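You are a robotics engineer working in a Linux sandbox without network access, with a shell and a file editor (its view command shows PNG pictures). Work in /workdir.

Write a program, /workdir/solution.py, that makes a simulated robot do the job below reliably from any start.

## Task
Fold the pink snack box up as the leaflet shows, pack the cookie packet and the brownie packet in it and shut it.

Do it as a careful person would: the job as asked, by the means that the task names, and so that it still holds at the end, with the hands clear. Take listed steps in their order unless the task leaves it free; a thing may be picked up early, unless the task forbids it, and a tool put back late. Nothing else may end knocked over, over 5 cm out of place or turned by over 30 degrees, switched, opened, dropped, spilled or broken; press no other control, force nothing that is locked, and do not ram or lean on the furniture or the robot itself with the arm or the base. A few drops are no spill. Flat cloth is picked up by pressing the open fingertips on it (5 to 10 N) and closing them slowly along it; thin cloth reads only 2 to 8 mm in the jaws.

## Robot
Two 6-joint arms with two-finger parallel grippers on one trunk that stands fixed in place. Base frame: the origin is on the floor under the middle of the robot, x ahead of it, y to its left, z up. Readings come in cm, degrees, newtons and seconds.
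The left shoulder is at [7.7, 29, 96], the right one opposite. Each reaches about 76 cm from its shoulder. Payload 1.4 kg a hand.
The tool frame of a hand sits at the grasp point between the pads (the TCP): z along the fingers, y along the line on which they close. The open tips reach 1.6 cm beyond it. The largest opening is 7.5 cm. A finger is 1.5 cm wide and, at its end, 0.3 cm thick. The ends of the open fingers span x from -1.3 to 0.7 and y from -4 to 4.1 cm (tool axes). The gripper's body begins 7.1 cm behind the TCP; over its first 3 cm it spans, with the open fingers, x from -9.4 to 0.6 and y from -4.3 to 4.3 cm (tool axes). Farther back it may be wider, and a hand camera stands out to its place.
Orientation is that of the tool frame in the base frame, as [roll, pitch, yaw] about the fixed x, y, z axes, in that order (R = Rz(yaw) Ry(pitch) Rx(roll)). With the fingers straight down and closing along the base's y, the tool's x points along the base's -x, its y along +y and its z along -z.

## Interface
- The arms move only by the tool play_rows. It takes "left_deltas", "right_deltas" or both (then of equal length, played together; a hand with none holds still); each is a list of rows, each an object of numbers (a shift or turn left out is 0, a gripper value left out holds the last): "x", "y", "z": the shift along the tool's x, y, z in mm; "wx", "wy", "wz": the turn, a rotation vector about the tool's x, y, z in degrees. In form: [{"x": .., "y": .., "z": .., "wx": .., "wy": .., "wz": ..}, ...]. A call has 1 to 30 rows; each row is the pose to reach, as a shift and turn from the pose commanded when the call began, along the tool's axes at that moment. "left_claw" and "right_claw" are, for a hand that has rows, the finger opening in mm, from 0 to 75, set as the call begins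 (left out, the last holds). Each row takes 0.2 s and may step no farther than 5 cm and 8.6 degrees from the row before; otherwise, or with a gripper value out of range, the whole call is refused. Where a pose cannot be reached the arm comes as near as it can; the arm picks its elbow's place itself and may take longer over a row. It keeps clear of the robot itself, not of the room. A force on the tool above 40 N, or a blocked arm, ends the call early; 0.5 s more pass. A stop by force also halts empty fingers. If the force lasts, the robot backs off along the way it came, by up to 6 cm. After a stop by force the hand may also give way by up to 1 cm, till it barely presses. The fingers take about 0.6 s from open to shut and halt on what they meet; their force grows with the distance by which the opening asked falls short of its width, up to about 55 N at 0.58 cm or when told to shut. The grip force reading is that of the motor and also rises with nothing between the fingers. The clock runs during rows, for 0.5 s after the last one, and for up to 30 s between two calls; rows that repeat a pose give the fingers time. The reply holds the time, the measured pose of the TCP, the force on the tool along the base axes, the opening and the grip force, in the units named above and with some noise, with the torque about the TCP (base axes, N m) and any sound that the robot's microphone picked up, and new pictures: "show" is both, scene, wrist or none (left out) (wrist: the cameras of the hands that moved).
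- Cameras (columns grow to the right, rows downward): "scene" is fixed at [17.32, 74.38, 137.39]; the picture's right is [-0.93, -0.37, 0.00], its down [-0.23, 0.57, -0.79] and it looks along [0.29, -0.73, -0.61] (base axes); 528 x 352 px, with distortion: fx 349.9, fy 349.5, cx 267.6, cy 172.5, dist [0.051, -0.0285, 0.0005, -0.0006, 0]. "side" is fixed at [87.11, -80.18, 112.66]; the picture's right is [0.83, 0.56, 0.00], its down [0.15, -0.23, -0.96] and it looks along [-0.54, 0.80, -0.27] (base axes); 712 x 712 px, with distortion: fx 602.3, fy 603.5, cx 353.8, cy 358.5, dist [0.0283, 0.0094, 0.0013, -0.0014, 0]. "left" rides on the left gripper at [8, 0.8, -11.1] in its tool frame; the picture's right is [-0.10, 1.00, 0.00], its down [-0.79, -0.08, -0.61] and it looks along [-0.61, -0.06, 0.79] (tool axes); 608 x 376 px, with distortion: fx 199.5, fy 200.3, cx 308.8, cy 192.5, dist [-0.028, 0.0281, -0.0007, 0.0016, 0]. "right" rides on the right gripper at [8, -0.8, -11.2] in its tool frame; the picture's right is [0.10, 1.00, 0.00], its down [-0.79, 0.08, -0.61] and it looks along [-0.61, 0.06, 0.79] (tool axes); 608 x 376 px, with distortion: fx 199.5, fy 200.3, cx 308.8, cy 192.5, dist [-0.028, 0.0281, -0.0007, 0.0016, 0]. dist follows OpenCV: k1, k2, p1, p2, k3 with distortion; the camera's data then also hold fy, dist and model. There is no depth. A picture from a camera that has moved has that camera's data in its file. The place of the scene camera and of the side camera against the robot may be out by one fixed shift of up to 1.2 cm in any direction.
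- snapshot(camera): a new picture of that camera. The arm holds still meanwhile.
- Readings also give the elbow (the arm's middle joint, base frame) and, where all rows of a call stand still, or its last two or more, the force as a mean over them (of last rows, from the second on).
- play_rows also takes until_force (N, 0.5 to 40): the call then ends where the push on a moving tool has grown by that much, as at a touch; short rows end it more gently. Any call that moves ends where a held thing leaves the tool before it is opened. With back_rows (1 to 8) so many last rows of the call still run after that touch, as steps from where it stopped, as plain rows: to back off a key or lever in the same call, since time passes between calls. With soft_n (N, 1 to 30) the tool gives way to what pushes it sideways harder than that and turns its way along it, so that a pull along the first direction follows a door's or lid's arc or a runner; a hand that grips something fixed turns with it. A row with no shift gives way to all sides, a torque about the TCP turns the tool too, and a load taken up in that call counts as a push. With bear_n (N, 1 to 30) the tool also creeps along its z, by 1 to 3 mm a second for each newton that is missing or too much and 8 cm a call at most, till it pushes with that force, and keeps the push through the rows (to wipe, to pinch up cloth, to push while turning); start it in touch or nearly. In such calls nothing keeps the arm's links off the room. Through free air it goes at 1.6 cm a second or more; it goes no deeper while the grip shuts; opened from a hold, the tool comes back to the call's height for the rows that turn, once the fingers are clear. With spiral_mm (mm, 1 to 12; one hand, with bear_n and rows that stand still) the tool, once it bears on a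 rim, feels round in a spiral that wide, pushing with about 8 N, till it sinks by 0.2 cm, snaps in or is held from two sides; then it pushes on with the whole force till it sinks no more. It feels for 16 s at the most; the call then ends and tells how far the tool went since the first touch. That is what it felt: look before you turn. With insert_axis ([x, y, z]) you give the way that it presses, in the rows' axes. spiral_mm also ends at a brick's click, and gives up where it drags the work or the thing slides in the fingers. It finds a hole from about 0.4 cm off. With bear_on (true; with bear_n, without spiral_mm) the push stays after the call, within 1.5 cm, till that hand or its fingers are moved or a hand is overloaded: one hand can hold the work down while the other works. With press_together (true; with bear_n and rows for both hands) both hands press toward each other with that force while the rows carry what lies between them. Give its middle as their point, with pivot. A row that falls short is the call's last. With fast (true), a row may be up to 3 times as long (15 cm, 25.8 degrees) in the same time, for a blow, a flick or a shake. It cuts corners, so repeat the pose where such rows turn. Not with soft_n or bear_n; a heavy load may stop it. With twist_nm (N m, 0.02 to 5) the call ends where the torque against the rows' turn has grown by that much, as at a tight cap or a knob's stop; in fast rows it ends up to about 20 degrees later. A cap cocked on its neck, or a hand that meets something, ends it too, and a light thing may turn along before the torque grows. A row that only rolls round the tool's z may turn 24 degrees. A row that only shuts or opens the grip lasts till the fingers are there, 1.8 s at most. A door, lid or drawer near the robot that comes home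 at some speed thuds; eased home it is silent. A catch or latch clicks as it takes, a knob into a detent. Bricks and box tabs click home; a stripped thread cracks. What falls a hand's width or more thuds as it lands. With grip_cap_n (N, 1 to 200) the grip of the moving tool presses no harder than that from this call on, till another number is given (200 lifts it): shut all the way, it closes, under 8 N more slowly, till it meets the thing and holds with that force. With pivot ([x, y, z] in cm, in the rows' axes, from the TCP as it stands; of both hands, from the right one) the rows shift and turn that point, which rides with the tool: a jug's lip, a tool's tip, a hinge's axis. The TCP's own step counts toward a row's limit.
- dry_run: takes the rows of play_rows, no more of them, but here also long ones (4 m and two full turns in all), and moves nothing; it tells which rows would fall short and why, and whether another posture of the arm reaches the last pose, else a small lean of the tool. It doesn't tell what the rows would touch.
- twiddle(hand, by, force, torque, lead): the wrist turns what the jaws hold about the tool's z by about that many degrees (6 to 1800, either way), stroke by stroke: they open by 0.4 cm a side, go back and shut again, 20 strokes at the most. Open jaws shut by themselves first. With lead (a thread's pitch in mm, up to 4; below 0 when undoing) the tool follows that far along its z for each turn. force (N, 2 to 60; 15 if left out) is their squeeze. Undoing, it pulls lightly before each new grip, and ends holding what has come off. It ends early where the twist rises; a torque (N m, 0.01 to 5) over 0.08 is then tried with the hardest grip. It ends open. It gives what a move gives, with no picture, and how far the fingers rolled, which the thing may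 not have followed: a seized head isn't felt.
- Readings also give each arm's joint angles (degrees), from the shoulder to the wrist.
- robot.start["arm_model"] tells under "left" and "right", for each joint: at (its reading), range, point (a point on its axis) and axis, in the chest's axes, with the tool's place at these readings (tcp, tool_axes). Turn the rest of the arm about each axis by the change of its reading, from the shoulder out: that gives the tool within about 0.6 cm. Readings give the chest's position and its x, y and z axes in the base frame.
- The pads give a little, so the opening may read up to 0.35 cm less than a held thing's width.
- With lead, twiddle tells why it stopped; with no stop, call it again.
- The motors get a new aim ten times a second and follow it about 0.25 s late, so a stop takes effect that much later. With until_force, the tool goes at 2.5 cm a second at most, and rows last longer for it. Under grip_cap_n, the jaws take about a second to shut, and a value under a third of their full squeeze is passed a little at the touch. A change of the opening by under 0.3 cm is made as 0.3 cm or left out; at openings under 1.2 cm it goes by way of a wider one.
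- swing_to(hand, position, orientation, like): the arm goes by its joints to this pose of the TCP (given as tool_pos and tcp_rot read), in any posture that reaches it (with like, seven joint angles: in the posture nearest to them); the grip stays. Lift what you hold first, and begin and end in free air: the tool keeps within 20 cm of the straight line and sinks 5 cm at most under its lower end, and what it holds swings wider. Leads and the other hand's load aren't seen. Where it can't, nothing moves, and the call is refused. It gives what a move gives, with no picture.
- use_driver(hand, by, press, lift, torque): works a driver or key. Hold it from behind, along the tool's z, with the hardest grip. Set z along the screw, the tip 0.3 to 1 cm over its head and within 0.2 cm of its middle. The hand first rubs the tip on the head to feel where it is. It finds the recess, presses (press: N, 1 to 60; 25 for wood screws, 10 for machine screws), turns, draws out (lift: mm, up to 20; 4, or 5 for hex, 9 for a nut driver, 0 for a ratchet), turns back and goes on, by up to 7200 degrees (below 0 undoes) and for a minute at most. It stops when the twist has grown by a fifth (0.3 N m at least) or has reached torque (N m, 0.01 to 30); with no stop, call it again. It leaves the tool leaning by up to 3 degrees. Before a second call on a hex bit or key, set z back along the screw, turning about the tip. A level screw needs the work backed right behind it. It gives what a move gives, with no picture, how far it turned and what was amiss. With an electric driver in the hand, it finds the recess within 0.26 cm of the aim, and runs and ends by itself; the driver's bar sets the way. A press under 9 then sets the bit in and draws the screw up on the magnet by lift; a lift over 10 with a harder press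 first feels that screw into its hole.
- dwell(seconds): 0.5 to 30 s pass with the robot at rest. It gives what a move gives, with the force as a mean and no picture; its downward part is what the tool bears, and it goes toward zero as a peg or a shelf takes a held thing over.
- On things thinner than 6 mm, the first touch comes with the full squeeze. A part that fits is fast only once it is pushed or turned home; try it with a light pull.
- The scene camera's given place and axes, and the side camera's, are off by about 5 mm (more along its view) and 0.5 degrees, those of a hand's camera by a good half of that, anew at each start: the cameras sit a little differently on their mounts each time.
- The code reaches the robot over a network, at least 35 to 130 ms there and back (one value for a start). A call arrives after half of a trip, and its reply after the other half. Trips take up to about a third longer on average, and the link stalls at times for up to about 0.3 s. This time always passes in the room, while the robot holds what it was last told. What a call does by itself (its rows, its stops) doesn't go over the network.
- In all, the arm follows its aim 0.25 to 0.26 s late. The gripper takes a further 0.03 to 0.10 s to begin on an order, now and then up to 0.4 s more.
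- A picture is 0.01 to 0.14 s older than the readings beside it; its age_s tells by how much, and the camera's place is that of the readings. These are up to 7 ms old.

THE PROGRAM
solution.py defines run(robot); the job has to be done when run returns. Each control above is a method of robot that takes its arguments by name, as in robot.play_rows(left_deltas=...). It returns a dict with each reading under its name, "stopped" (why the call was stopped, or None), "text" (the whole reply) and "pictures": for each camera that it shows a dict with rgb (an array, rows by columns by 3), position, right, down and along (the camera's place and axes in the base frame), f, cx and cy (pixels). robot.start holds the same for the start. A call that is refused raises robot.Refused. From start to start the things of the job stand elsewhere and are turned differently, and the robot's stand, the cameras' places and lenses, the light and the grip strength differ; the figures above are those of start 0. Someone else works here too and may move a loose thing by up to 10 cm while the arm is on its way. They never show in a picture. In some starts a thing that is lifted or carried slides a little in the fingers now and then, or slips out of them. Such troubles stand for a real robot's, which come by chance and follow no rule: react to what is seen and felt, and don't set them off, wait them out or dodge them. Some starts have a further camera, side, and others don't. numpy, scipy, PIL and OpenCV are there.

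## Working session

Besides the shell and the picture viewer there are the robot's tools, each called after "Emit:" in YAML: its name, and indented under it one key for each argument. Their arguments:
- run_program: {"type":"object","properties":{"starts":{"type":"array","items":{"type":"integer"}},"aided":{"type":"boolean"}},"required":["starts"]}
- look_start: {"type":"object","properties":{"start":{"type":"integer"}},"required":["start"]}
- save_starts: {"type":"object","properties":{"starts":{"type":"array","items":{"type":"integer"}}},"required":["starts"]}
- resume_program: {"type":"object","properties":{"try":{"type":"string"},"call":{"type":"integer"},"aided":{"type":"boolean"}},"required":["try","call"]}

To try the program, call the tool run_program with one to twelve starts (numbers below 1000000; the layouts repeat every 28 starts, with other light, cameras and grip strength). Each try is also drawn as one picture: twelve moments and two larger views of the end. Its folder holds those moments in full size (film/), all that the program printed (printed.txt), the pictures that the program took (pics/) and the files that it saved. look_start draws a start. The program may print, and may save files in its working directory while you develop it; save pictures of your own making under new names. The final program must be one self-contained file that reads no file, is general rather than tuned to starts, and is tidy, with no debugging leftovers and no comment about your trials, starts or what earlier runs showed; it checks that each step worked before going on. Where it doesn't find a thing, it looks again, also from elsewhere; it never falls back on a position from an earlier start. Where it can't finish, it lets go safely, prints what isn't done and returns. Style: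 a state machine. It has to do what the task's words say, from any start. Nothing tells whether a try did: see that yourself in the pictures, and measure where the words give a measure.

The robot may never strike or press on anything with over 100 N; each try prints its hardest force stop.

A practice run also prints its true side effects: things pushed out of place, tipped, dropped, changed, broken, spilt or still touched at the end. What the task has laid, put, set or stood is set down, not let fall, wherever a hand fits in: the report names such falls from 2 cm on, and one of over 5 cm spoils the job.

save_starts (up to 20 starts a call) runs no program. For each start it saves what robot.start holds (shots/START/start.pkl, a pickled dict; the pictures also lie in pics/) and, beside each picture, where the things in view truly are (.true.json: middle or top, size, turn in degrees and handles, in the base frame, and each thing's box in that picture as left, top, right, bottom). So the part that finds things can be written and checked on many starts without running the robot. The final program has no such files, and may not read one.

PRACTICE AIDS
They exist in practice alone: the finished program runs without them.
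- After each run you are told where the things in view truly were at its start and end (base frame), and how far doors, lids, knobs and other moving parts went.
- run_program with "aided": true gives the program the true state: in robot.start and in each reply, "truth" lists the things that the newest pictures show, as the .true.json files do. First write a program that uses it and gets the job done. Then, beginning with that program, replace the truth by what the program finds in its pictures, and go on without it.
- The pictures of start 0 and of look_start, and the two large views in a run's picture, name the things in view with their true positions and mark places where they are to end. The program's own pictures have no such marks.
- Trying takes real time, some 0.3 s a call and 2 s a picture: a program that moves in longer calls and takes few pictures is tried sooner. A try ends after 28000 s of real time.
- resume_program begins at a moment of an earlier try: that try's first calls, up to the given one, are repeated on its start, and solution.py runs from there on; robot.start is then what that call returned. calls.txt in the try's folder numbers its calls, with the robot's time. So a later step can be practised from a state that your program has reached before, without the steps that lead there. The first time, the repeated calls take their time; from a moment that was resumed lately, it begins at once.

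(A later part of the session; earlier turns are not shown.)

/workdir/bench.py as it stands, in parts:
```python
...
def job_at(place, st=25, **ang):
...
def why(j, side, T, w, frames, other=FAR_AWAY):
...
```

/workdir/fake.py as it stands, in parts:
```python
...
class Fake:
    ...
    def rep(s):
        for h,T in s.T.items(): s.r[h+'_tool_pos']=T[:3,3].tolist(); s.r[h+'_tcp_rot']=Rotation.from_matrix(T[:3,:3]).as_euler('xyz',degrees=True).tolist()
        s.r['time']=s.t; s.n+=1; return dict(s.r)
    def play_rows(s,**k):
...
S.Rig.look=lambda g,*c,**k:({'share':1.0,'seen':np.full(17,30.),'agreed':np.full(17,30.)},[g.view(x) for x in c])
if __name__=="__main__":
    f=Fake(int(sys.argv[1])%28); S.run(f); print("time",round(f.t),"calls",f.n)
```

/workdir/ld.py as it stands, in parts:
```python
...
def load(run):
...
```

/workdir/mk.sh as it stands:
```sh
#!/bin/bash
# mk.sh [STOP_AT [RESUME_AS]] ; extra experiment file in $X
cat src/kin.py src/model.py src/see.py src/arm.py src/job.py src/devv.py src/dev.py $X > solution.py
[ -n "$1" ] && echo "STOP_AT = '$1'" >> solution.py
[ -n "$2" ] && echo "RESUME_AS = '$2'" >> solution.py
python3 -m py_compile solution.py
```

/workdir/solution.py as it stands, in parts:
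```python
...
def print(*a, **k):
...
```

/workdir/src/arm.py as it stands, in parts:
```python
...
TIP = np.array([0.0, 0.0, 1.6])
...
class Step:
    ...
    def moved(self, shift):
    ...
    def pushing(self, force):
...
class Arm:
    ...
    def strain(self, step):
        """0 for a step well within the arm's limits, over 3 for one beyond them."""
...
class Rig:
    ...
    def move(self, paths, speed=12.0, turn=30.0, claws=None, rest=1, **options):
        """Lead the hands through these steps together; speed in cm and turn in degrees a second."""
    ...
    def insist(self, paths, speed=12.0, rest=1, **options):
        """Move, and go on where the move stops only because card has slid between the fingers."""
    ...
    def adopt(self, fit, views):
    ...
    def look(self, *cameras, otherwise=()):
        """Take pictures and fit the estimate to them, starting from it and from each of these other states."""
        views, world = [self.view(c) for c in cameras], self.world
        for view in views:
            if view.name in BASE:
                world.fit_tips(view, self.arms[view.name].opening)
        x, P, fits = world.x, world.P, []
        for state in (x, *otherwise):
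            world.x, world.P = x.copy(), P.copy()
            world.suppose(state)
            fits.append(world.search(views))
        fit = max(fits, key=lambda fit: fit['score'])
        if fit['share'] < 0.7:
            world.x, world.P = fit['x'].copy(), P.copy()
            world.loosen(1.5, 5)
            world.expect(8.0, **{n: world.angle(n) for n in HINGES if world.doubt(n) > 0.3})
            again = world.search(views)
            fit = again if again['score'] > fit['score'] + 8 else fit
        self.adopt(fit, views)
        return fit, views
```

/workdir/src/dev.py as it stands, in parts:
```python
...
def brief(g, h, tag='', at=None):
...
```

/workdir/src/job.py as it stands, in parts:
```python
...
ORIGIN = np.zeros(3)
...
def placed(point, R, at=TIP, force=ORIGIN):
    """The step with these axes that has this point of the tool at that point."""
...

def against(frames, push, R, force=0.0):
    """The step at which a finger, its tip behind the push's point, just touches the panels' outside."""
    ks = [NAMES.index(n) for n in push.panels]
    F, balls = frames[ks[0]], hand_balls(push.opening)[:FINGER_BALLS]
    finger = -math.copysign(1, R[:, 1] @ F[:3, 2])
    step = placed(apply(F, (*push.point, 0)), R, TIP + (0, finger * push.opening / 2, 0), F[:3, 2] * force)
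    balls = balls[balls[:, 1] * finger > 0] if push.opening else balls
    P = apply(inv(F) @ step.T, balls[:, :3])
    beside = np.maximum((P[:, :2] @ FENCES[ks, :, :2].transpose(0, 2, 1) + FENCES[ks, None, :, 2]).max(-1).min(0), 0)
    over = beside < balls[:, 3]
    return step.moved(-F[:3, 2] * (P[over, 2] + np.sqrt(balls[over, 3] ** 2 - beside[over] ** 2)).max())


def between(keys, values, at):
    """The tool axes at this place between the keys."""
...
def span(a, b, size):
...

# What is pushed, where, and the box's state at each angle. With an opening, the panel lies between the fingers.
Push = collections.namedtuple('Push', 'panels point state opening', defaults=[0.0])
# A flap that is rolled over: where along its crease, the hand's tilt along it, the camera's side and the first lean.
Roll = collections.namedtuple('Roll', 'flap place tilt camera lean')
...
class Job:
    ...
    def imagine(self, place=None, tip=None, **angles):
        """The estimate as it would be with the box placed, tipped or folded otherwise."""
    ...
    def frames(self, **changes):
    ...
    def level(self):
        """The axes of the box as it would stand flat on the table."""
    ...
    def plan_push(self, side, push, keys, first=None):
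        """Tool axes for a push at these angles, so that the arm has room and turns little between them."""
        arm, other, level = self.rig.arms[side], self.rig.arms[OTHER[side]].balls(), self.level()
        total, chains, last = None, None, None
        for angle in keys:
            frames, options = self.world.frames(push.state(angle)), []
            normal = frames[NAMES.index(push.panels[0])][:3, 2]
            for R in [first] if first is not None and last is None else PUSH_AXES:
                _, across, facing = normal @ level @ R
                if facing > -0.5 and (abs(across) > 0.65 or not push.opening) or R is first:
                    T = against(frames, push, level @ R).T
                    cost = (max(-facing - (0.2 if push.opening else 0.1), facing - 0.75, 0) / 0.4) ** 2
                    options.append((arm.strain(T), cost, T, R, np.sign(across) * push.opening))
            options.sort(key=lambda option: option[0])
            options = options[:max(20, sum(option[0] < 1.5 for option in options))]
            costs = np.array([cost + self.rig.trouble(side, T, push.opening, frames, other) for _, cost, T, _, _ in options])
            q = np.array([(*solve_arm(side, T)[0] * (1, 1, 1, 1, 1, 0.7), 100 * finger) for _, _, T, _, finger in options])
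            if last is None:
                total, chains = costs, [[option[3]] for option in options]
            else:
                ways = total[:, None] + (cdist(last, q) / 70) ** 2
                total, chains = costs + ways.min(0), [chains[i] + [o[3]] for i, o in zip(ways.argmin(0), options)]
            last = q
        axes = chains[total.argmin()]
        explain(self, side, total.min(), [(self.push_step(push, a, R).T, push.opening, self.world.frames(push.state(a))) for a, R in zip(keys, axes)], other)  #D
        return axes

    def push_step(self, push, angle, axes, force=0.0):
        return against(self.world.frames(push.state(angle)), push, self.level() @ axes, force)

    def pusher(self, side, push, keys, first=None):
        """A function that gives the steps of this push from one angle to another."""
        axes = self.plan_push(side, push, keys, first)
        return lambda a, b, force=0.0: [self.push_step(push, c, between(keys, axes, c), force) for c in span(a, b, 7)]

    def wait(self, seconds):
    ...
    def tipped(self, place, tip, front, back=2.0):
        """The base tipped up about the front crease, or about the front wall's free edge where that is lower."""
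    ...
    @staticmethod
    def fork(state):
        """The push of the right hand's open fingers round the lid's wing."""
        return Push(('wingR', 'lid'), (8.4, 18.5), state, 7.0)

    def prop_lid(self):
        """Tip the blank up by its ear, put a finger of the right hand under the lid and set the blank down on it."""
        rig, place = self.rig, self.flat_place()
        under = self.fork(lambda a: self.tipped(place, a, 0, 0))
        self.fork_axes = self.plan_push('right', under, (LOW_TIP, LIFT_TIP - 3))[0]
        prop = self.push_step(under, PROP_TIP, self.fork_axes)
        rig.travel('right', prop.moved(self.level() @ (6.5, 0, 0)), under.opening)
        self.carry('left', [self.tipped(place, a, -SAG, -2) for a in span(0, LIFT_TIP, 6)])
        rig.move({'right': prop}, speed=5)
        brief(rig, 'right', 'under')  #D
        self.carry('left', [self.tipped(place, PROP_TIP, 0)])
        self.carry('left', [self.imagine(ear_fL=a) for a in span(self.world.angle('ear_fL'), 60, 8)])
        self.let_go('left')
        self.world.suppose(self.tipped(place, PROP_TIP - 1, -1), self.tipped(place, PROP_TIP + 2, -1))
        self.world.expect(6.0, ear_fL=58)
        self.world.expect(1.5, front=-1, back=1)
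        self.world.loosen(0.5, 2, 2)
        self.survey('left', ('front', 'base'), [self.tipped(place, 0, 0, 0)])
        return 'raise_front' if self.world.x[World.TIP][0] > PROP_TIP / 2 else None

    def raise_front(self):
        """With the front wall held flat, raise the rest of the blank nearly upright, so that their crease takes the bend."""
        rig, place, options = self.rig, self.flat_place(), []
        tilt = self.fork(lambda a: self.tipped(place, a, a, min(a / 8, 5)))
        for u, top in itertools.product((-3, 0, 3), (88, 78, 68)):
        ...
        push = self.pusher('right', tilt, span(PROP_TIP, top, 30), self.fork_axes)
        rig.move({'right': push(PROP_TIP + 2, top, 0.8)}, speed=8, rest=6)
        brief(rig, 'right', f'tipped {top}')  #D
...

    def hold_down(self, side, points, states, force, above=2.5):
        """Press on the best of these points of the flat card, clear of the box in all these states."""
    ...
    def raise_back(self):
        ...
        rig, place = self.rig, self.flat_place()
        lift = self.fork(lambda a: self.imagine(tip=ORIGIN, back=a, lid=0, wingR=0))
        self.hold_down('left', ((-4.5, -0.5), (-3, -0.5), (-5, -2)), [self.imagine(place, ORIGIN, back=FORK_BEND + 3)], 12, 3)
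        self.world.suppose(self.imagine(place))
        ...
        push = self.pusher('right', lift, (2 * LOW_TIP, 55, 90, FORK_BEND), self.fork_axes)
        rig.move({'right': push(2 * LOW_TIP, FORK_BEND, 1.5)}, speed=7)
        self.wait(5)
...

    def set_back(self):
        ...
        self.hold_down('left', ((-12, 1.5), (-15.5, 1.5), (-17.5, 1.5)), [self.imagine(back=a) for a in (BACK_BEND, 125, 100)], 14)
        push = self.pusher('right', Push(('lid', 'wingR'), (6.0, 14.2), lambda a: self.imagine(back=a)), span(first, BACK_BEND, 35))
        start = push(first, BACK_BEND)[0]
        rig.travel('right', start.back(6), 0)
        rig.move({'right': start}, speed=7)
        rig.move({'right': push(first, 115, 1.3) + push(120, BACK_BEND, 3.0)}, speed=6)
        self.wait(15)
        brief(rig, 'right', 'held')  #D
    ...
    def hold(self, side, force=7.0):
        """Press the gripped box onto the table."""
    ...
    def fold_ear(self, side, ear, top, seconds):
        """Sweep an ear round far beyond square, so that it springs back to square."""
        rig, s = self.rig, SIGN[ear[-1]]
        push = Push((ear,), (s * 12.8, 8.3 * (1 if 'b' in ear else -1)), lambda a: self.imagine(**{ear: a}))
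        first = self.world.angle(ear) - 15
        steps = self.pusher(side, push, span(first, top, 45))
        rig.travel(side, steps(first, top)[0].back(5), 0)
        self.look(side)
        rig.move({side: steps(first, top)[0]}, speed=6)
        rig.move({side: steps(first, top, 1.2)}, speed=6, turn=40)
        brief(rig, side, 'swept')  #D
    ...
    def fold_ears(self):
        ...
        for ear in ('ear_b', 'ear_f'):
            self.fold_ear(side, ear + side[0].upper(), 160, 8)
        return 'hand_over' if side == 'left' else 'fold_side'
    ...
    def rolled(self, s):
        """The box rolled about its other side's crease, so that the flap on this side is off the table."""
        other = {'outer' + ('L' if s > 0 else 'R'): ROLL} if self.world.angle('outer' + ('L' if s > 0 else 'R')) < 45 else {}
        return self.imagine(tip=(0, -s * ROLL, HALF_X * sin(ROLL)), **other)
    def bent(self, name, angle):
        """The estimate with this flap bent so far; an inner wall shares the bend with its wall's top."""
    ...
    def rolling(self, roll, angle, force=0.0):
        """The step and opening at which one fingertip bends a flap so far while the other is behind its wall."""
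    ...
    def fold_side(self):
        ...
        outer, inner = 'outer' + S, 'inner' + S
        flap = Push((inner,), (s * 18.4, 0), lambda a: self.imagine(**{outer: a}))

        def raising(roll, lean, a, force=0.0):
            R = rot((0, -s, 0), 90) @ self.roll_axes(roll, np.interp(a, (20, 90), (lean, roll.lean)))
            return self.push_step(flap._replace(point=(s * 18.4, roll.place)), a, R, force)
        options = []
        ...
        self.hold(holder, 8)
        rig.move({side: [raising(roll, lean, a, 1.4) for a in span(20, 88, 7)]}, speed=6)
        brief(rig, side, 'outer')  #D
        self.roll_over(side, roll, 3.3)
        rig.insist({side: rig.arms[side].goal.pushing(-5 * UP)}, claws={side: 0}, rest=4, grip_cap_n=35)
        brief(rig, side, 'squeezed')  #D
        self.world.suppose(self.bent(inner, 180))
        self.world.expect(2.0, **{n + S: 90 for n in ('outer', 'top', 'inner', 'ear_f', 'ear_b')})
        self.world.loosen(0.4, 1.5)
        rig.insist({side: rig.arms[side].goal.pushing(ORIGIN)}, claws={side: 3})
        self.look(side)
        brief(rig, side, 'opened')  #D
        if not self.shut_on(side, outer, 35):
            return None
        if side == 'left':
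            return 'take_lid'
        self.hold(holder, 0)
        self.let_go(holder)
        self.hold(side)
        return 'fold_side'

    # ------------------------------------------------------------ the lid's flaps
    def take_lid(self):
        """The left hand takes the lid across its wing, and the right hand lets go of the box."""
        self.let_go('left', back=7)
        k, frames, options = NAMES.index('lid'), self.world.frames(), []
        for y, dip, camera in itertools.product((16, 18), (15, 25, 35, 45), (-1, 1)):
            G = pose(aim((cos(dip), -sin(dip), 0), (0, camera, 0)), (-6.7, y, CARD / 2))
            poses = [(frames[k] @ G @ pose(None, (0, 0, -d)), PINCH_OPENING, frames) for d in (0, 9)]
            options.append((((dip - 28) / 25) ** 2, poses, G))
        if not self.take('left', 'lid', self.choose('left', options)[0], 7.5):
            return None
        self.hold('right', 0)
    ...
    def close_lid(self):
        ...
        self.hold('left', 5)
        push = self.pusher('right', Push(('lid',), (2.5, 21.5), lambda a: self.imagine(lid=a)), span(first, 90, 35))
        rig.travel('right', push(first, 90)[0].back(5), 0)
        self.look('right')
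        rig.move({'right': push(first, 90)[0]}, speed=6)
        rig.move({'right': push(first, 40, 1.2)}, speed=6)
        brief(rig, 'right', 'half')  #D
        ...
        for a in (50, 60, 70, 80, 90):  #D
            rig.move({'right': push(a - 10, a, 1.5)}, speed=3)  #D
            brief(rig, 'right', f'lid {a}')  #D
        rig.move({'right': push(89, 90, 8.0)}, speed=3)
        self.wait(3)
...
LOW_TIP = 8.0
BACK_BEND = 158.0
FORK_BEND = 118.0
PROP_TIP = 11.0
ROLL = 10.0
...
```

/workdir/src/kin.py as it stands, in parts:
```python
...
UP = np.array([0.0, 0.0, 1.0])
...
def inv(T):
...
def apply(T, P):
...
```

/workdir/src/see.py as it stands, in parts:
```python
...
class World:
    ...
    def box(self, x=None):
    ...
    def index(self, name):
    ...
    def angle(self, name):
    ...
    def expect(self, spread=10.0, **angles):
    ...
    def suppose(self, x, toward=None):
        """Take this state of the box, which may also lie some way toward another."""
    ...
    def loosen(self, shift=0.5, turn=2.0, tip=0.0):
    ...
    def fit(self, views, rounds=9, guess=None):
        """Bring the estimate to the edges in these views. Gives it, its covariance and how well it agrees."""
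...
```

```bash
cd /workdir; for d in $(ls -d runs/* | tail -1); do cat $d/out.txt; done
```

```text
resume /workdir/runs/018_start25/ck_071_raise_back.key 0.04
76 press l -5.6,-2.5,-0.6 F 0,-2,-11 w 0.0 F=36 B=12 lid=5 wR=10 efL=55 oL=1 box=42.5,6.0,-93
77 look  l 0.82 n112 d 0.1,0.6,-0.3  
79 forked r 8.8,1.2,11.4 F -1,-2,-2 w 7.04 B=115 lid=4 tuck=-3 efR=1 wR=5 box=42.7,6.1,-91
84 look  l 0.88 n137 d 0.4,0.4,-1.2  
== 85 t187 -> set_back F=36 B=62 lid=1 tuck=-1 wR=2 efL=55 oL=1 box=42.7,6.1,-91
88 press l -15.8,1.7,0.2 F 1,-0,-14 w 0.0 oL=0
 plan set_back r cost 2.1 worst 0/4 0.9 strain 0.0 ball 44 gap 0.3 wingR [ 13  73  66 -16 158  59]
92 held r 6.0,-0.9,4.1 F -2,-1,-5 w 0.0 B=143 lid=23 ebR=-14 wR=1 ebL=-14 tL=-1 iL=1 wL=-1
95 look  r 0.87 n164 d 0.6,0.1,-0.3 F=38 B=87 
== 96 t241 -> take_front lid=10 ebR=-1 wR=1 efL=46 ebL=-1 tL=-1 iL=1 wL=-1 box=42.7,6.1,-91
98 look  r 0.94 n113 d 0.3,0.1,-0.5 lid=9 
100 scooped r 4.1,-5.6,5.3 F -1,3,-2 w 4.56 F=68 B=78
101 shut r 4.1,-5.7,5.3 F -1,3,-2 w 0.24 F=89 box=42.8,6.1,-91
105 look  l+r 0.78 n238 d 0.5,0.1,-0.4 lid=9 
== 106 t264 -> fold_ears F=89 B=78 efR=1 ebR=-1 efL=46 ebL=-1 tL=-1 iL=1 wL=-1 box=42.9,6.1,-91
shift to [ 44.   0. -90.]
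109 carried r 3.8,-5.8,5.6 F 0,-0,0 w 0.23 F=87 lid=9 wR=0 box=43.8,0.4,-89,t1,z76.2
111 look  r 0.75 n81 d 0.4,-0.2,-1.1  
113 look  l 0.72 n108 d 0.6,0.0,-1.2 lid=10 
115 swept l -4.7,5.1,3.0 F 0,1,-1 w 0.0 B=71 ebL=162 wL=0 box=43.7,0.2,-88
119 look  l 0.77 n188 d 0.6,0.2,-0.8  
119 rest l -8.4,0.0,13.1 F -0,0,-1 w 0.0 ebL=97
121 look  l 0.89 n133 d 0.5,0.2,-0.8 lid=9 
123 swept l -4.9,-4.2,2.2 F 0,-1,0 w 0.0 efL=158 iL=0 box=43.6,0.1,-88
127 look  l 0.85 n162 d 0.4,-0.1,-0.8  
127 rest l -11.4,-0.3,12.6 F 1,-0,-2 w 0.0 efL=94
== 128 t336 -> hand_over F=87 B=71 lid=9 efR=1 efL=94 ebL=97 tL=-1 box=43.6,0.1,-88
130 look  l 0.81 n171 d 0.4,-0.0,-1.1  
132 round l -5.1,-6.2,4.1 F 0,-0,0 w 2.6 box=43.6,0.0,-88
133 shut l -5.0,-6.2,4.1 F -0,-0,0 w 0.25 F=88 B=72
134 look  l 0.93 n116 d 0.4,-0.1,-1.3  
== 138 t354 -> fold_ears F=89 B=72 efR=1 efL=94 ebL=97 tL=-1 box=43.7,-0.1,-88
140 look  r 0.99 n116 d 0.5,-0.2,-0.9  
142 swept r 4.9,5.1,2.5 F -1,1,-0 w 0.0 B=75 ebR=153
146 look  r 0.79 n102 d 0.3,-0.5,-0.4  
146 rest r 14.8,4.6,11.7 F -2,1,-2 w 0.0 ebR=91
148 look  r 0.62 n187 d 0.4,-0.5,-0.2  
150 swept r 4.8,-3.7,2.4 F -2,-1,-1 w 0.0 efR=154 tL=0
154 look  r 0.80 n110 d 0.5,-0.5,-0.4  
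154 rest r 15.1,-1.8,10.9 F -2,1,-3 w 0.0 efR=92 box=43.7,-0.2,-88
== 155 t417 -> fold_side F=89 B=75 efR=92 ebR=91 efL=94 ebL=97 box=43.7,-0.2,-88
side Roll(flap='innerR', place=0, tilt=22, camera=-1, lean=22) 50
157 look  r 0.67 n163 d 0.4,-0.7,-0.0  
159 carried l -5.9,-5.9,4.2 F 2,1,-1 w 0.24 efL=93 ebL=96 oL=10 box=43.9,0.1,-88,t10,z77.6
160 under r 18.3,-0.4,-2.9 F -2,1,-1 w 0.0 
161 carried l -5.5,-5.5,4.6 F -1,-0,-0 w 0.24 F=86 oR=9 tR=5 iR=4 oL=1 box=44.3,-0.4,-88,t2,z76.5
163 outer r 9.5,0.3,10.1 F -1,0,-1 w 0.0 F=88 B=76 oR=78 tR=6 iR=6 box=44.3,0.0,-88
164 roll 25 r 6.8,0.3,10.1 F -1,-0,-2 w 2.49 oR=91 tR=12 iR=10
165 roll 50 r 5.0,0.2,9.2 F -1,1,-3 w 4.19 efR=93 ebR=93 tR=32 iR=14
166 roll 75 r 3.8,0.2,7.1 F 1,0,-2 w 5.3 ebR=98 oR=90 tR=63 iR=13
167 roll 100 r 4.1,0.2,5.3 F 2,-0,-3 w 5.61 B=77 efR=92 ebR=93 oR=88 tR=57 iR=47
168 roll 122 r 5.0,0.2,3.8 F 2,-0,-3 w 4.72 ebR=89 tR=46 iR=83
169 roll 140 r 5.4,0.2,3.5 F 2,1,-5 w 3.64 tR=44 iR=91
170 shut r 6.9,0.4,3.0 F 0,2,-6 w 2.44 B=79 oR=89 tR=42 iR=108
171 squeezed r 7.3,0.3,2.8 F 0,2,-10 w 1.51 B=80 efR=91 ebR=90 oR=90 tR=48 iR=117 box=44.4,0.0,-88
173 look  r 0.22 n155 d 0.3,-0.7,3.4 oR=95/89 tR=90/51 iR=90/112 efL=105/93 
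173 opened r 7.4,-1.2,1.8 F 2,-0,2 w 3.05 B=81 efR=90 ebR=89 oR=89 tR=51 iR=112
174 shut r 7.6,-0.9,1.9 F 1,0,-0 w 0.88 B=82 ebR=90 oR=91 tR=56 iR=123
== 178 t465 -> fold_side F=88 B=82 efR=90 ebR=90 oR=90 tR=59 iR=121 efL=93 ebL=96 oL=1 box=44.5,-0.3,-87
 plan fold_side l cost 1.0 worst 3/6 0.8 strain 0.0 ball 11 gap -0.3 ear_fL [-33  38  98  26 103 -36]
side Roll(flap='innerL', place=0, tilt=22, camera=-1, lean=22) 50
180 look  l 0.41 n133 d -0.6,-0.0,-3.9 oR=93/90 tR=81/59 iR=91/120 efL=90 
182 carried r 9.2,0.0,3.4 F -1,1,-2 w 0.83 F=87 B=83 iR=120 box=44.0,-0.8,-87,t9,z77.5
183 under l -18.0,-0.1,-2.8 F -1,-1,1 w 0.0 box=44.0,-0.7,-87,t9,z77.6
184 carried r 9.0,0.4,3.8 F 0,0,-1 w 0.83 tR=60 oL=7 tL=4 iL=3 box=44.7,-0.7,-88,t1,z76.8
186 outer l -9.5,-0.1,10.0 F 1,-0,-1 w 0.0 oL=78 tL=6 iL=6 box=44.5,-1.0,-88
187 roll 25 l -6.7,-0.2,10.0 F 1,-0,-1 w 2.49 oL=91 tL=12 iL=10
188 roll 50 l -4.7,-0.1,8.8 F -1,-0,-1 w 4.2 iR=119 efL=94 tL=37 iL=14 box=44.4,-1.0,-87
189 roll 75 l -3.9,-0.1,6.8 F -1,-1,-1 w 5.3 oL=88 tL=70 iL=13
190 roll 100 l -4.1,-0.1,5.6 F -1,1,-5 w 5.61 ebL=97 oL=86 tL=81 iL=20
191 roll 122 l -4.8,-0.0,4.3 F -1,1,-5 w 4.71 ebL=94 tL=60 iL=66
192 roll 140 l -6.1,-0.0,2.8 F -2,-0,-3 w 3.63 efL=91 ebL=89 oL=88 tL=79 iL=76 box=44.4,-1.0,-88
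193 shut l -7.1,0.1,2.1 F -1,1,-2 w 1.68 efL=90 ebL=90 oL=89 tL=76 iL=93 box=44.5,-1.0,-88
194 squeezed l -7.5,0.0,2.0 F -1,1,-6 w 0.91 oL=90 tL=69 iL=111
196 look  l 0.43 n140 d -0.1,0.2,-1.0 ebR=135/90 tR=72/60 iR=92/119 wR=12 ebL=79/89 tL=96/72 iL=91/100 
196 opened l -8.4,-0.7,0.9 F -1,-0,3 w 3.02 ebL=89 oL=89 tL=72 iL=100
197 shut l -8.0,-0.3,1.4 F -2,-0,2 w 0.91 F=86 ebL=90 oL=90 tL=70 iL=111 box=44.5,-0.9,-88
== 197 t530 -> take_lid F=86 B=83 efR=90 ebR=90 oR=90 tR=60 iR=119 efL=90 ebL=90 oL=90 tL=70 iL=111 box=44.5,-0.9,-88
 plan take_lid l cost 1.1 worst 0/2 0.9 strain 0.0 ball 49 gap 0.6 wingL [-11  50  79  20  17  48]
201 look  l 0.26 n93 d 0.2,2.0,5.1 ebR=139/90 tR=71/60 iR=92/120 efL=90 ebL=81 oL=92 tL=96/43 iL=91/60 
204 round l -9.1,10.7,12.6 F 9,-0,-4 w 2.5 F=85 ebL=88 tL=43 iL=60 wL=-7 box=45.2,-1.7,-91
205 shut l -8.7,10.7,12.5 F 7,-1,-3 w 0.0 wL=-15 box=45.3,-1.8,-92
206 look  l 0.26 n48 d -0.4,2.9,8.6 lid=9 ebR=170/90 oR=103/90 tR=71/60 iR=92/119 efL=90 ebL=100/88 oL=92 tL=96/43 iL=91/60 
== 207 t593 -> None F=84 B=83 efR=90 ebR=90 oR=90 tR=60 iR=119 ebL=88 tL=43 iL=60 wL=-14 box=45.3,-1.9,-92
```

```bash
cd /workdir && python3 -c "
import pickle,time,os
for r in ('021_start25','020_start25','019_start25'):
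  L=pickle.load(open(f'runs/{r}/log.pkl','rb'))
  print(r,'dir made',time.ctime(os.stat(f'runs/{r}/solution.py').st_mtime),'first',time.ctime(L[1]['wall']),'last',time.ctime(L[-1]['wall']), 'film', time.ctime(os.stat(f'runs/{r}/film.png').st_mtime))
  t0=L[0]['time']; w0=L[1]['wall']; acc={}; pw=w0; pt=t0
  for e in L[2:]:
    a=acc.setdefault(e['call'],[0,0,0]); a[0]+=1; a[1]+=e['wall']-pw; pw=e['wall']
    if 'time' in e: a[2]+=e['time']-pt; pt=e['time']
  print({k:[round(x) for x in v] for k,v in acc.items()})
  print([(round(e['time']),round(e['wall']-w0)) for e in L[1::12] if 'time' in e])
"; uptime
```

```text
021_start25 dir made Sun Dec 27 19:17:10 2026 first Sun Dec 27 19:17:33 2026 last Sun Dec 27 19:48:09 2026 film Thu Jan  1 00:00:00 1970
{'play_rows': [100, 1408, 344], 'snapshot': [23, 57, 0], 'dwell': [12, 372, 97]}
[(155, 0), (241, 241), (268, 346), (315, 647), (345, 842), (380, 1007), (420, 1144), (443, 1231), (502, 1477), (566, 1727)]
020_start25 dir made Sun Dec 27 18:44:41 2026 first Sun Dec 27 18:55:27 2026 last Sun Dec 27 18:57:41 2026 film Thu Jan  1 00:00:00 1970
{'snapshot': [3, 5, 0], 'play_rows': [17, 129, 44]}
[(391, 0), (409, 55)]
019_start25 dir made Sun Dec 27 18:27:35 2026 first Sun Dec 27 18:30:00 2026 last Sun Dec 27 18:42:01 2026 film Thu Jan  1 00:00:00 1970
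{'play_rows': [52, 529, 176], 'snapshot': [17, 35, 0], 'dwell': [10, 159, 59]}
[(155, 0), (186, 71), (234, 188), (256, 265), (307, 433), (329, 516)]
 19:51:19 up  5:51,  0 users,  load average: 0.22, 0.15, 0.15
```

```bash
cd /workdir && python3 - <<'E'
s=open('src/job.py').read()
def rep(a,b,n=1):
    global s
    assert s.count(a)>=1, a
    s=s.replace(a,b)
rep('''def against(frames, push, R, force=0.0):
    """The step at which a finger, its tip behind the push's point, just touches the panels' outside."""
''','''def against(frames, push, angle, R):
    """The step at which a finger, its tip behind the push's point, just touches the panels' outside."""
    *point, force = (value(angle) if callable(value) else value for value in (*push.point, push.force))
''')
rep("step = placed(apply(F, (*push.point, 0)), R,","step = placed(apply(F, (*point, 0)), R,")
rep('''# What is pushed, where, and the box's state at each angle. With an opening, the panel lies between the fingers.
Push = collections.namedtuple('Push', 'panels point state opening', defaults=[0.0])''','''def ramp(angles, values):
    return lambda angle: np.interp(angle, angles, values)


# What is pushed, where, the box's state at each angle, and how hard. With an opening, the panel lies between the fingers.
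Push = collections.namedtuple('Push', 'panels point state force opening', defaults=[0.0])''')
rep('''                    T = against(frames, push, level @ R).T
                    cost = (max(-facing - (0.2 if push.opening else 0.1), facing - 0.75, 0) / 0.4) ** 2
                    options.append((arm.strain(T), cost, T, R, np.sign(across) * push.opening))''','''                    step = against(frames, push, angle, level @ R)
                    cost = (max(-facing - (0.2 if push.opening else 0.1), facing - 0.75 - 0.25 * abs(normal[2]), 0) / 0.4) ** 2
                    cost += step.force @ step.force * (1 - facing ** 2) / 40
                    options.append((arm.strain(step.T), cost, step.T, R, np.sign(across) * push.opening))''')
rep('''    def push_step(self, push, angle, axes, force=0.0):
        return against(self.world.frames(push.state(angle)), push, self.level() @ axes, force)''','''    def push_step(self, push, angle, axes, loaded=False):
        step = against(self.world.frames(push.state(angle)), push, angle, self.level() @ axes)
        return step if loaded else step.pushing(ORIGIN)''')
rep('''        """A function that gives the steps of this push from one angle to another."""
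        axes = self.plan_push(side, push, keys, first)
        return lambda a, b, force=0.0: [self.push_step(push, c, between(keys, axes, c), force) for c in span(a, b, 7)]''','''        """A function that gives the steps of this push from one angle to another; only a rising one bears its force."""
        axes = self.plan_push(side, push, keys, first)
        return lambda a, b: [self.push_step(push, c, between(keys, axes, c), b > a) for c in span(a, b, 7)]''')
rep('''    def fork(state):''','''    def fork(state, force):''')
rep("(8.4, 18.5), state, 7.0)","(8.4, 18.5), state, force, 7.0)")
rep("self.fork(lambda a: self.tipped(place, a, 0, 0))","self.fork(lambda a: self.tipped(place, a, 0, 0), 0)")
rep("self.fork(lambda a: self.tipped(place, a, a, min(a / 8, 5)))","self.fork(lambda a: self.tipped(place, a, a, min(a / 8, 5)), 0.8)")
rep("push(PROP_TIP + 2, top, 0.8)","push(PROP_TIP + 2, top)")
rep("lid=0, wingR=0))\n        self.hold_down","lid=0, wingR=0), 1.5)\n        self.hold_down")
rep("push(2 * LOW_TIP, FORK_BEND, 1.5)","push(2 * LOW_TIP, FORK_BEND)")
rep('''        push = self.pusher('right', Push(('lid', 'wingR'), (6.0, 14.2), lambda a: self.imagine(back=a)), span(first, BACK_BEND, 35))
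        start = push(first, BACK_BEND)[0]
''','''        down = Push(('back', 'lid', 'wingR', 'ear_bR'), (5.0, ramp((first + 10, 105), (14.2, 10.0))),
                    lambda a: self.imagine(back=a, lid=0), ramp((70, 110, 135, 150), (0.5, 4, 7, 13)))
        push = self.pusher('right', down, span(first, BACK_BEND, 38))
        start = push(first, first)[0]
''')
rep('''        rig.move({'right': push(first, 115, 1.3) + push(120, BACK_BEND, 3.0)}, speed=6)
        self.wait(15)''','''        rig.move({'right': push(first, 125)}, speed=6)  #D
        brief(rig, 'right', 'half')  #D
        rig.move({'right': push(125, BACK_BEND)}, speed=4)
        self.wait(9)''')
rep("BACK_BEND = 158.0","BACK_BEND = 172.0")
rep("lambda a: self.imagine(**{ear: a}))\n        first","lambda a: self.imagine(**{ear: a}), 1.2)\n        first")
rep("steps(first, top)[0]","steps(first, first)[0]")
rep("steps(first, top, 1.2)","steps(first, top)")
rep("(s * 18.4, 0), lambda a: self.imagine(**{outer: a}))","(s * 18.4, 0), lambda a: self.imagine(**{outer: a}), 1.4)")
rep("def raising(roll, lean, a, force=0.0):","def raising(roll, lean, a, loaded=False):")
rep("roll.place)), a, R, force)","roll.place)), a, R, loaded)")
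rep("raising(roll, lean, a, 1.4)","raising(roll, lean, a, True)")
rep("(2.5, 21.5), lambda a: self.imagine(lid=a))","(2.5, 21.5), lambda a: self.imagine(lid=a), 1.3)")
rep("push(first, 90)[0]","push(first, first)[0]")
rep("push(first, 40, 1.2)","push(first, 40)")
rep("push(a - 10, a, 1.5)","push(a - 10, a)")
rep("rig.move({'right': push(89, 90, 8.0)}, speed=3)","self.hold('right', 8)")
rep("'L' if s > 0 else 'R'): ROLL}","'L' if s > 0 else 'R'): ROLL}")
rep("self.fold_ear(side, ear + side[0].upper(), 160, 8)","self.fold_ear(side, ear + side[0].upper(), 162, 5)")
a=s.index("        rig.insist({side: rig.arms[side].goal.pushing(-5 * UP)}, claws={side: 0}, rest=4, grip_cap_n=35)"); b=s.index("        if side == 'left':\n            return 'take_lid'")
s=s[:a]+'''        self.world.suppose(self.bent(inner, 180))
        self.grips[side] = outer
        self.home = rig.arms[side].goal.pushing(ORIGIN)
        return 'lock_side'

    def clicked(self, since):
        return any('click' in e['text'] for e in self.rig.robot.log if e['n'] > since)

    def lock_side(self):
        """Squeeze the inner wall home and draw it down, so that its tabs drop into their slots."""
        rig, (holder, side) = self.rig, self.grips
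        home, since = self.home, rig.robot.n - 1
        for turn in range(4):
            if self.clicked(since):
                break
            rig.insist({side: home.moved(0.2 * UP)}, claws={side: 0}, rest=3, grip_cap_n=20)
            brief(rig, side, 'squeezed')  #D
            rig.insist({side: [home.pushing(-3 * UP), home.moved(-0.5 * UP).pushing(-8 * UP)]}, speed=2, claws={side: 0}, rest=2, grip_cap_n=(4, 8, 2, 5)[turn])
            brief(rig, side, 'drawn')  #D
            if not self.clicked(since):
                rig.insist({side: self.rolling(Roll('inner' + side[0].upper(), 0, 22, -1, 22), 168)[0].moved(0.3 * UP)}, claws={side: 2.0}, grip_cap_n=20)
                brief(rig, side, 'eased')  #D
        rig.insist({side: home}, claws={side: 0}, rest=2, grip_cap_n=30)
        if not self.clicked(since):
            return None
'''+s[b:]
rep("""        if side == 'left':
            return 'take_lid'
""","""        self.world.expect(2.0, **{n + side[0].upper(): 90 for n in ('outer', 'top', 'inner', 'ear_f', 'ear_b')})
        self.world.expect(3.0, front=87, back=88)
        self.world.loosen(0.4, 1.5)
        if side == 'left':
            return 'take_lid'
""")
open('src/job.py','w').write(s)
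s=open('src/arm.py').read()
rep('''        self.adopt(fit, views)
        return fit, views''','''        world.x, world.P = x, P
        if fit['share'] > 0.5:
            self.adopt(fit, views)
        return fit, views''')
open('src/arm.py','w').write(s)
s=open('fake.py').read()
rep('if __name__=="__main__":','S.Job.clicked=lambda s,since:s.rig.robot.n>since+2\nif __name__=="__main__":')
rep("s.r['time']=s.t;","s.r['time']=s.t;")
open('fake.py','w').write(s)
E
./mk.sh && (TR=0.4 python3 fake.py 25 | sed -n '8,30p' & python3 fake.py 21 > /tmp/f21; wait; echo; sed -n '8,30p' /tmp/f21)
```

```text
== 75 t137 -> set_back 
 plan set_back r cost 6.6 worst 0/5 3.0 strain 0.0 ball 51 gap -0.2 wingR [ 13  69  77 -27 155  63]
call 78 arms gap 25.6 table 3.2 shelf 22.1 packets 0.3
call 79 arms gap 20.0 table 2.0 shelf 21.8 packets 0.6
== 86 t173 -> take_front 
== 96 t188 -> fold_ears 
shift to [ 44.   0. -90.]
== 118 t231 -> hand_over 
== 128 t247 -> fold_ears 
== 145 t282 -> fold_side 
 plan fold_side r cost 0.7 worst 1/6 0.4 strain 0.0 ball 63 gap 0.8 tuck [ 30  26 102  29  86  30]
side Roll(flap='innerR', place=-1, tilt=22, camera=-1, lean=22) 50
== 160 t304 -> lock_side 
== 167 t315 -> fold_side 
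side Roll(flap='innerL', place=-1, tilt=22, camera=-1, lean=22) 50
== 182 t338 -> lock_side 
== 185 t342 -> take_lid 
 plan take_lid l cost 1.0 worst 0/2 1.0 strain 0.1 ball 49 gap 0.5 wingL [  -8   53   90   20   26 -109]
== 196 t360 -> fold_tuck 
 plan fold_flap r cost 1.5 worst 3/6 0.5 strain 0.1 ball 39 gap 0.1 lid [ 15  43  73  54 124 108]
Roll(flap='tuck', place=4, tilt=-35, camera=-1, lean=0)
== 214 t389 -> fold_wings 
Roll(flap='wingR', place=18.3, tilt=-15, camera=-1, lean=0)

== 75 t136 -> set_back 
 plan set_back r cost 4.4 worst 0/5 2.0 strain 0.0 ball 60 gap 0.1 table [ 22  78  46  38 154  80]
call 79 arms gap 19.6 table 0.1 shelf 18.1 packets 2.6
== 86 t171 -> take_front 
== 96 t186 -> fold_ears 
shift to [ 43.  13. -90.]
== 118 t230 -> hand_over 
== 128 t246 -> fold_ears 
== 145 t284 -> fold_side 
side Roll(flap='innerR', place=-1, tilt=22, camera=-1, lean=22) 50
== 160 t305 -> lock_side 
== 167 t316 -> fold_side 
side Roll(flap='innerL', place=-1, tilt=22, camera=-1, lean=22) 50
== 182 t338 -> lock_side 
== 185 t343 -> take_lid 
 plan take_lid l cost 1.4 worst 0/2 0.9 strain 0.0 ball 49 gap 0.6 wingL [  6  47  81  59  45 -81]
== 196 t360 -> fold_tuck 
 plan fold_flap r cost 2.0 worst 4/6 0.7 strain 0.7 ball 35 gap 0.3 tuck [ 30  55  38  52 135 -44]
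Roll(flap='tuck', place=4, tilt=-55, camera=1, lean=0)
== 214 t390 -> fold_wings 
Roll(flap='wingR', place=18.3, tilt=-15, camera=-1, lean=0)
 plan fold_flap l cost 1.9 worst 5/6 0.8 strain 0.8 ball 0 gap 2.5 wingL [ 14  55  57  81  47 -70]
Roll(flap='wingL', place=18.3, tilt=-45, camera=1, lean=0)
```

```bash
cd /workdir && sed -i "s/(5.0, ramp((first + 10, 105), (14.2, 10.0)))/(5.5, ramp((first + 5, 118), (18.5, 10.0)))/; s/ramp((70, 110, 135, 150), (0.5, 4, 7, 13))/ramp((70, 100, 118, 135, 150), (0.5, 1.8, 4.5, 7, 13))/" src/job.py && ./mk.sh take_front && (TR=0.2 python3 fake.py 25 | sed -n '8,30p' & TR=0.2 python3 fake.py 21 > /tmp/f21; wait; echo; sed -n '8,30p' /tmp/f21)
cat > /tmp/t.py <<'E'
import sys; sys.path.insert(0,'/workdir')
from bench import *
j=job_at((42.7,6,-91),front=36,back=62,ear_fL=55)
j.rig.things=np.array([[60,-20,76.3,3.0]]); j.hold_down('left', ((-15.5, 1.5),), [j.imagine(back=172)], 14)
first=55
down = Push(('back', 'lid', 'wingR', 'ear_bR'), (5.5, ramp((first + 5, 118), (18.5, 10.0))), lambda a: j.imagine(back=a, lid=0), ramp((70, 100, 118, 135, 150), (0.5, 1.8, 4.5, 7, 13)))
p=j.pusher('right',down,span(first,172,38)); B=inv(j.world.box())
for a,st in zip(span(first,172,7),p(first,172)):
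    F=j.frames(back=a); print(round(a), apply(inv(F[2])@st.T,TIP), (B@st.T)[:3,2], why(j,'right',st.T,0,F))
E
python3 /tmp/t.py
```

```text
== 55 t89 -> raise_front 
 plan raise_front r cost 2.1 worst 2/4 0.3 strain 0.0 ball 14 gap 0.2 wingR [ 17  23  91  22 144  20]
== 64 t114 -> raise_back 
 plan raise_back r cost 2.1 worst 0/4 0.3 strain 0.0 ball 11 gap -0.0 wingR [  9  76  57  -8 159  57]
== 75 t137 -> set_back 
 plan set_back r cost 4.1 worst 0/5 1.4 strain 0.0 ball 44 gap -0.0 wingR [ 13  69  54  19 147  43]
== 86 t173 -> take_front 
time 173 calls 86

== 55 t88 -> raise_front 
 plan raise_front r cost 1.7 worst 0/4 0.3 strain 0.0 ball 11 gap -0.0 wingR [ 17  68  73 -25 152  67]
== 64 t113 -> raise_back 
 plan raise_back r cost 1.9 worst 0/4 0.3 strain 0.0 ball 11 gap -0.0 wingR [ 17  71  71 -26 152  67]
== 75 t136 -> set_back 
 plan set_back r cost 3.2 worst 0/5 0.9 strain 0.0 ball 17 gap 0.0 wingR [ 20  79  46  26 166  90]
call 78 right slack -3.0 [ 14.  92.  14.  71. 168.  63.]
call 79 right slack -2.5 [ 15.  90.  19.  63. 168.  69.]
== 86 t172 -> take_front 
time 172 calls 86
 plan <module> r cost 4.9 worst 1/5 1.4 strain 0.0 ball 20 gap -0.0 wingR [ 17  58  66  32 135  62]
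55 [ 5.5 18.5 -3.9] [-0.9   0.06 -0.42] tr 1.36 slack 21 ball 20 gap -0.0 (wingR -0.0, z 9.3) q [ 13.  74.  50.  23. 150.  97.]
62 [ 5.5  18.22 -3.74] [-0.88  0.05 -0.48] tr 1.36 slack 23 ball 20 gap -0.0 (wingR -0.0, z 10.7) q [ 13.  71.  50.  30. 147.  86.]
69 [ 5.5  17.22 -3.49] [-0.85  0.04 -0.53] tr 1.37 slack 29 ball 20 gap -0.0 (wingR -0.0, z 11.2) q [ 14.  67.  54.  33. 144.  78.]
76 [ 5.5  16.21 -3.15] [-0.81  0.04 -0.58] tr 1.39 slack 37 ball 20 gap 0.0 (wingR 0.0, z 11.4) q [ 15.  63.  59.  33. 140.  70.]
83 [ 5.5  15.2  -2.74] [-0.77  0.05 -0.63] tr 1.41 slack 42 ball 20 gap -0.0 (wingR -0.0, z 11.4) q [ 16.  59.  65.  33. 136.  63.]
89 [ 5.5  14.19 -2.06] [-0.73  0.02 -0.68] tr 1.44 slack 45 ball 20 gap 0.0 (wingR 0.0, z 11.3) q [ 18.  57.  67.  36. 133.  62.]
96 [ 5.5  13.18 -1.31] [-0.68 -0.03 -0.73] tr 1.19 slack 46 ball 48 gap 0.5 (wingR 0.5, z 10.7) q [ 19.  57.  66.  42. 131.  63.]
103 [ 5.5  12.17 -0.58] [-0.63 -0.09 -0.77] tr 1.50 slack 41 ball 48 gap 0.3 (wingR 0.3, z 10.2) q [ 20.  59.  64.  47. 128.  64.]
110 [ 5.5  11.16 -0.51] [-0.57 -0.15 -0.81] tr 1.53 slack 33 ball 71 gap 0.6 (tuck 0.6, z 17.8) q [ 20.  63.  57.  55. 126.  64.]
117 [ 5.5  10.16 -0.42] [-0.51 -0.18 -0.84] tr 0.00 slack 27 ball 0 gap -0.0 (back -0.0, z 4.0) q [ 21.  66.  53.  59. 123.  69.]
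124 [ 5.5  10.   -0.33] [-0.44 -0.18 -0.88] tr 0.00 slack 27 ball 0 gap 0.0 (back 0.0, z 3.7) q [ 22.  64.  54.  61. 118.  78.]
131 [ 5.5  10.   -0.24] [-0.37 -0.19 -0.91] tr 0.00 slack 25 ball 0 gap -0.0 (back -0.0, z 3.4) q [ 24.  64.  54.  63. 115.  86.]
138 [ 5.5  10.   -0.19] [-0.3  -0.22 -0.93] tr 0.00 slack 20 ball 0 gap 0.0 (back 0.0, z 3.1) q [ 25.  65.  52.  68. 111.  94.]
144 [ 5.5  10.   -0.17] [-0.24 -0.24 -0.94] tr 0.00 slack 16 ball 0 gap 0.1 (back 0.1, z 2.7) q [ 26.  66.  49.  72. 109. 101.]
151 [ 5.5  10.   -0.16] [-0.24 -0.24 -0.94] tr 0.00 slack 17 ball 1 gap -0.0 (back -0.0, z 2.1) q [ 26.  66.  51.  70. 109. 101.]
158 [ 5.5  10.   -0.15] [-0.24 -0.24 -0.94] tr 0.00 slack 17 ball 1 gap -0.0 (back -0.0, z 1.7) q [ 26.  65.  53.  69. 109. 101.]
165 [ 5.5  10.   -0.13] [-0.24 -0.24 -0.94] tr 0.00 slack 17 ball 0 gap 0.2 (back 0.2, z 1.5) q [ 26.  65.  54.  67. 109. 101.]
172 [ 5.5  10.   -0.14] [-0.24 -0.24 -0.94] tr 0.00 slack 17 ball 0 gap 0.2 (back 0.2, z 1.1) q [ 26.  65.  55.  66. 109. 101.]
```

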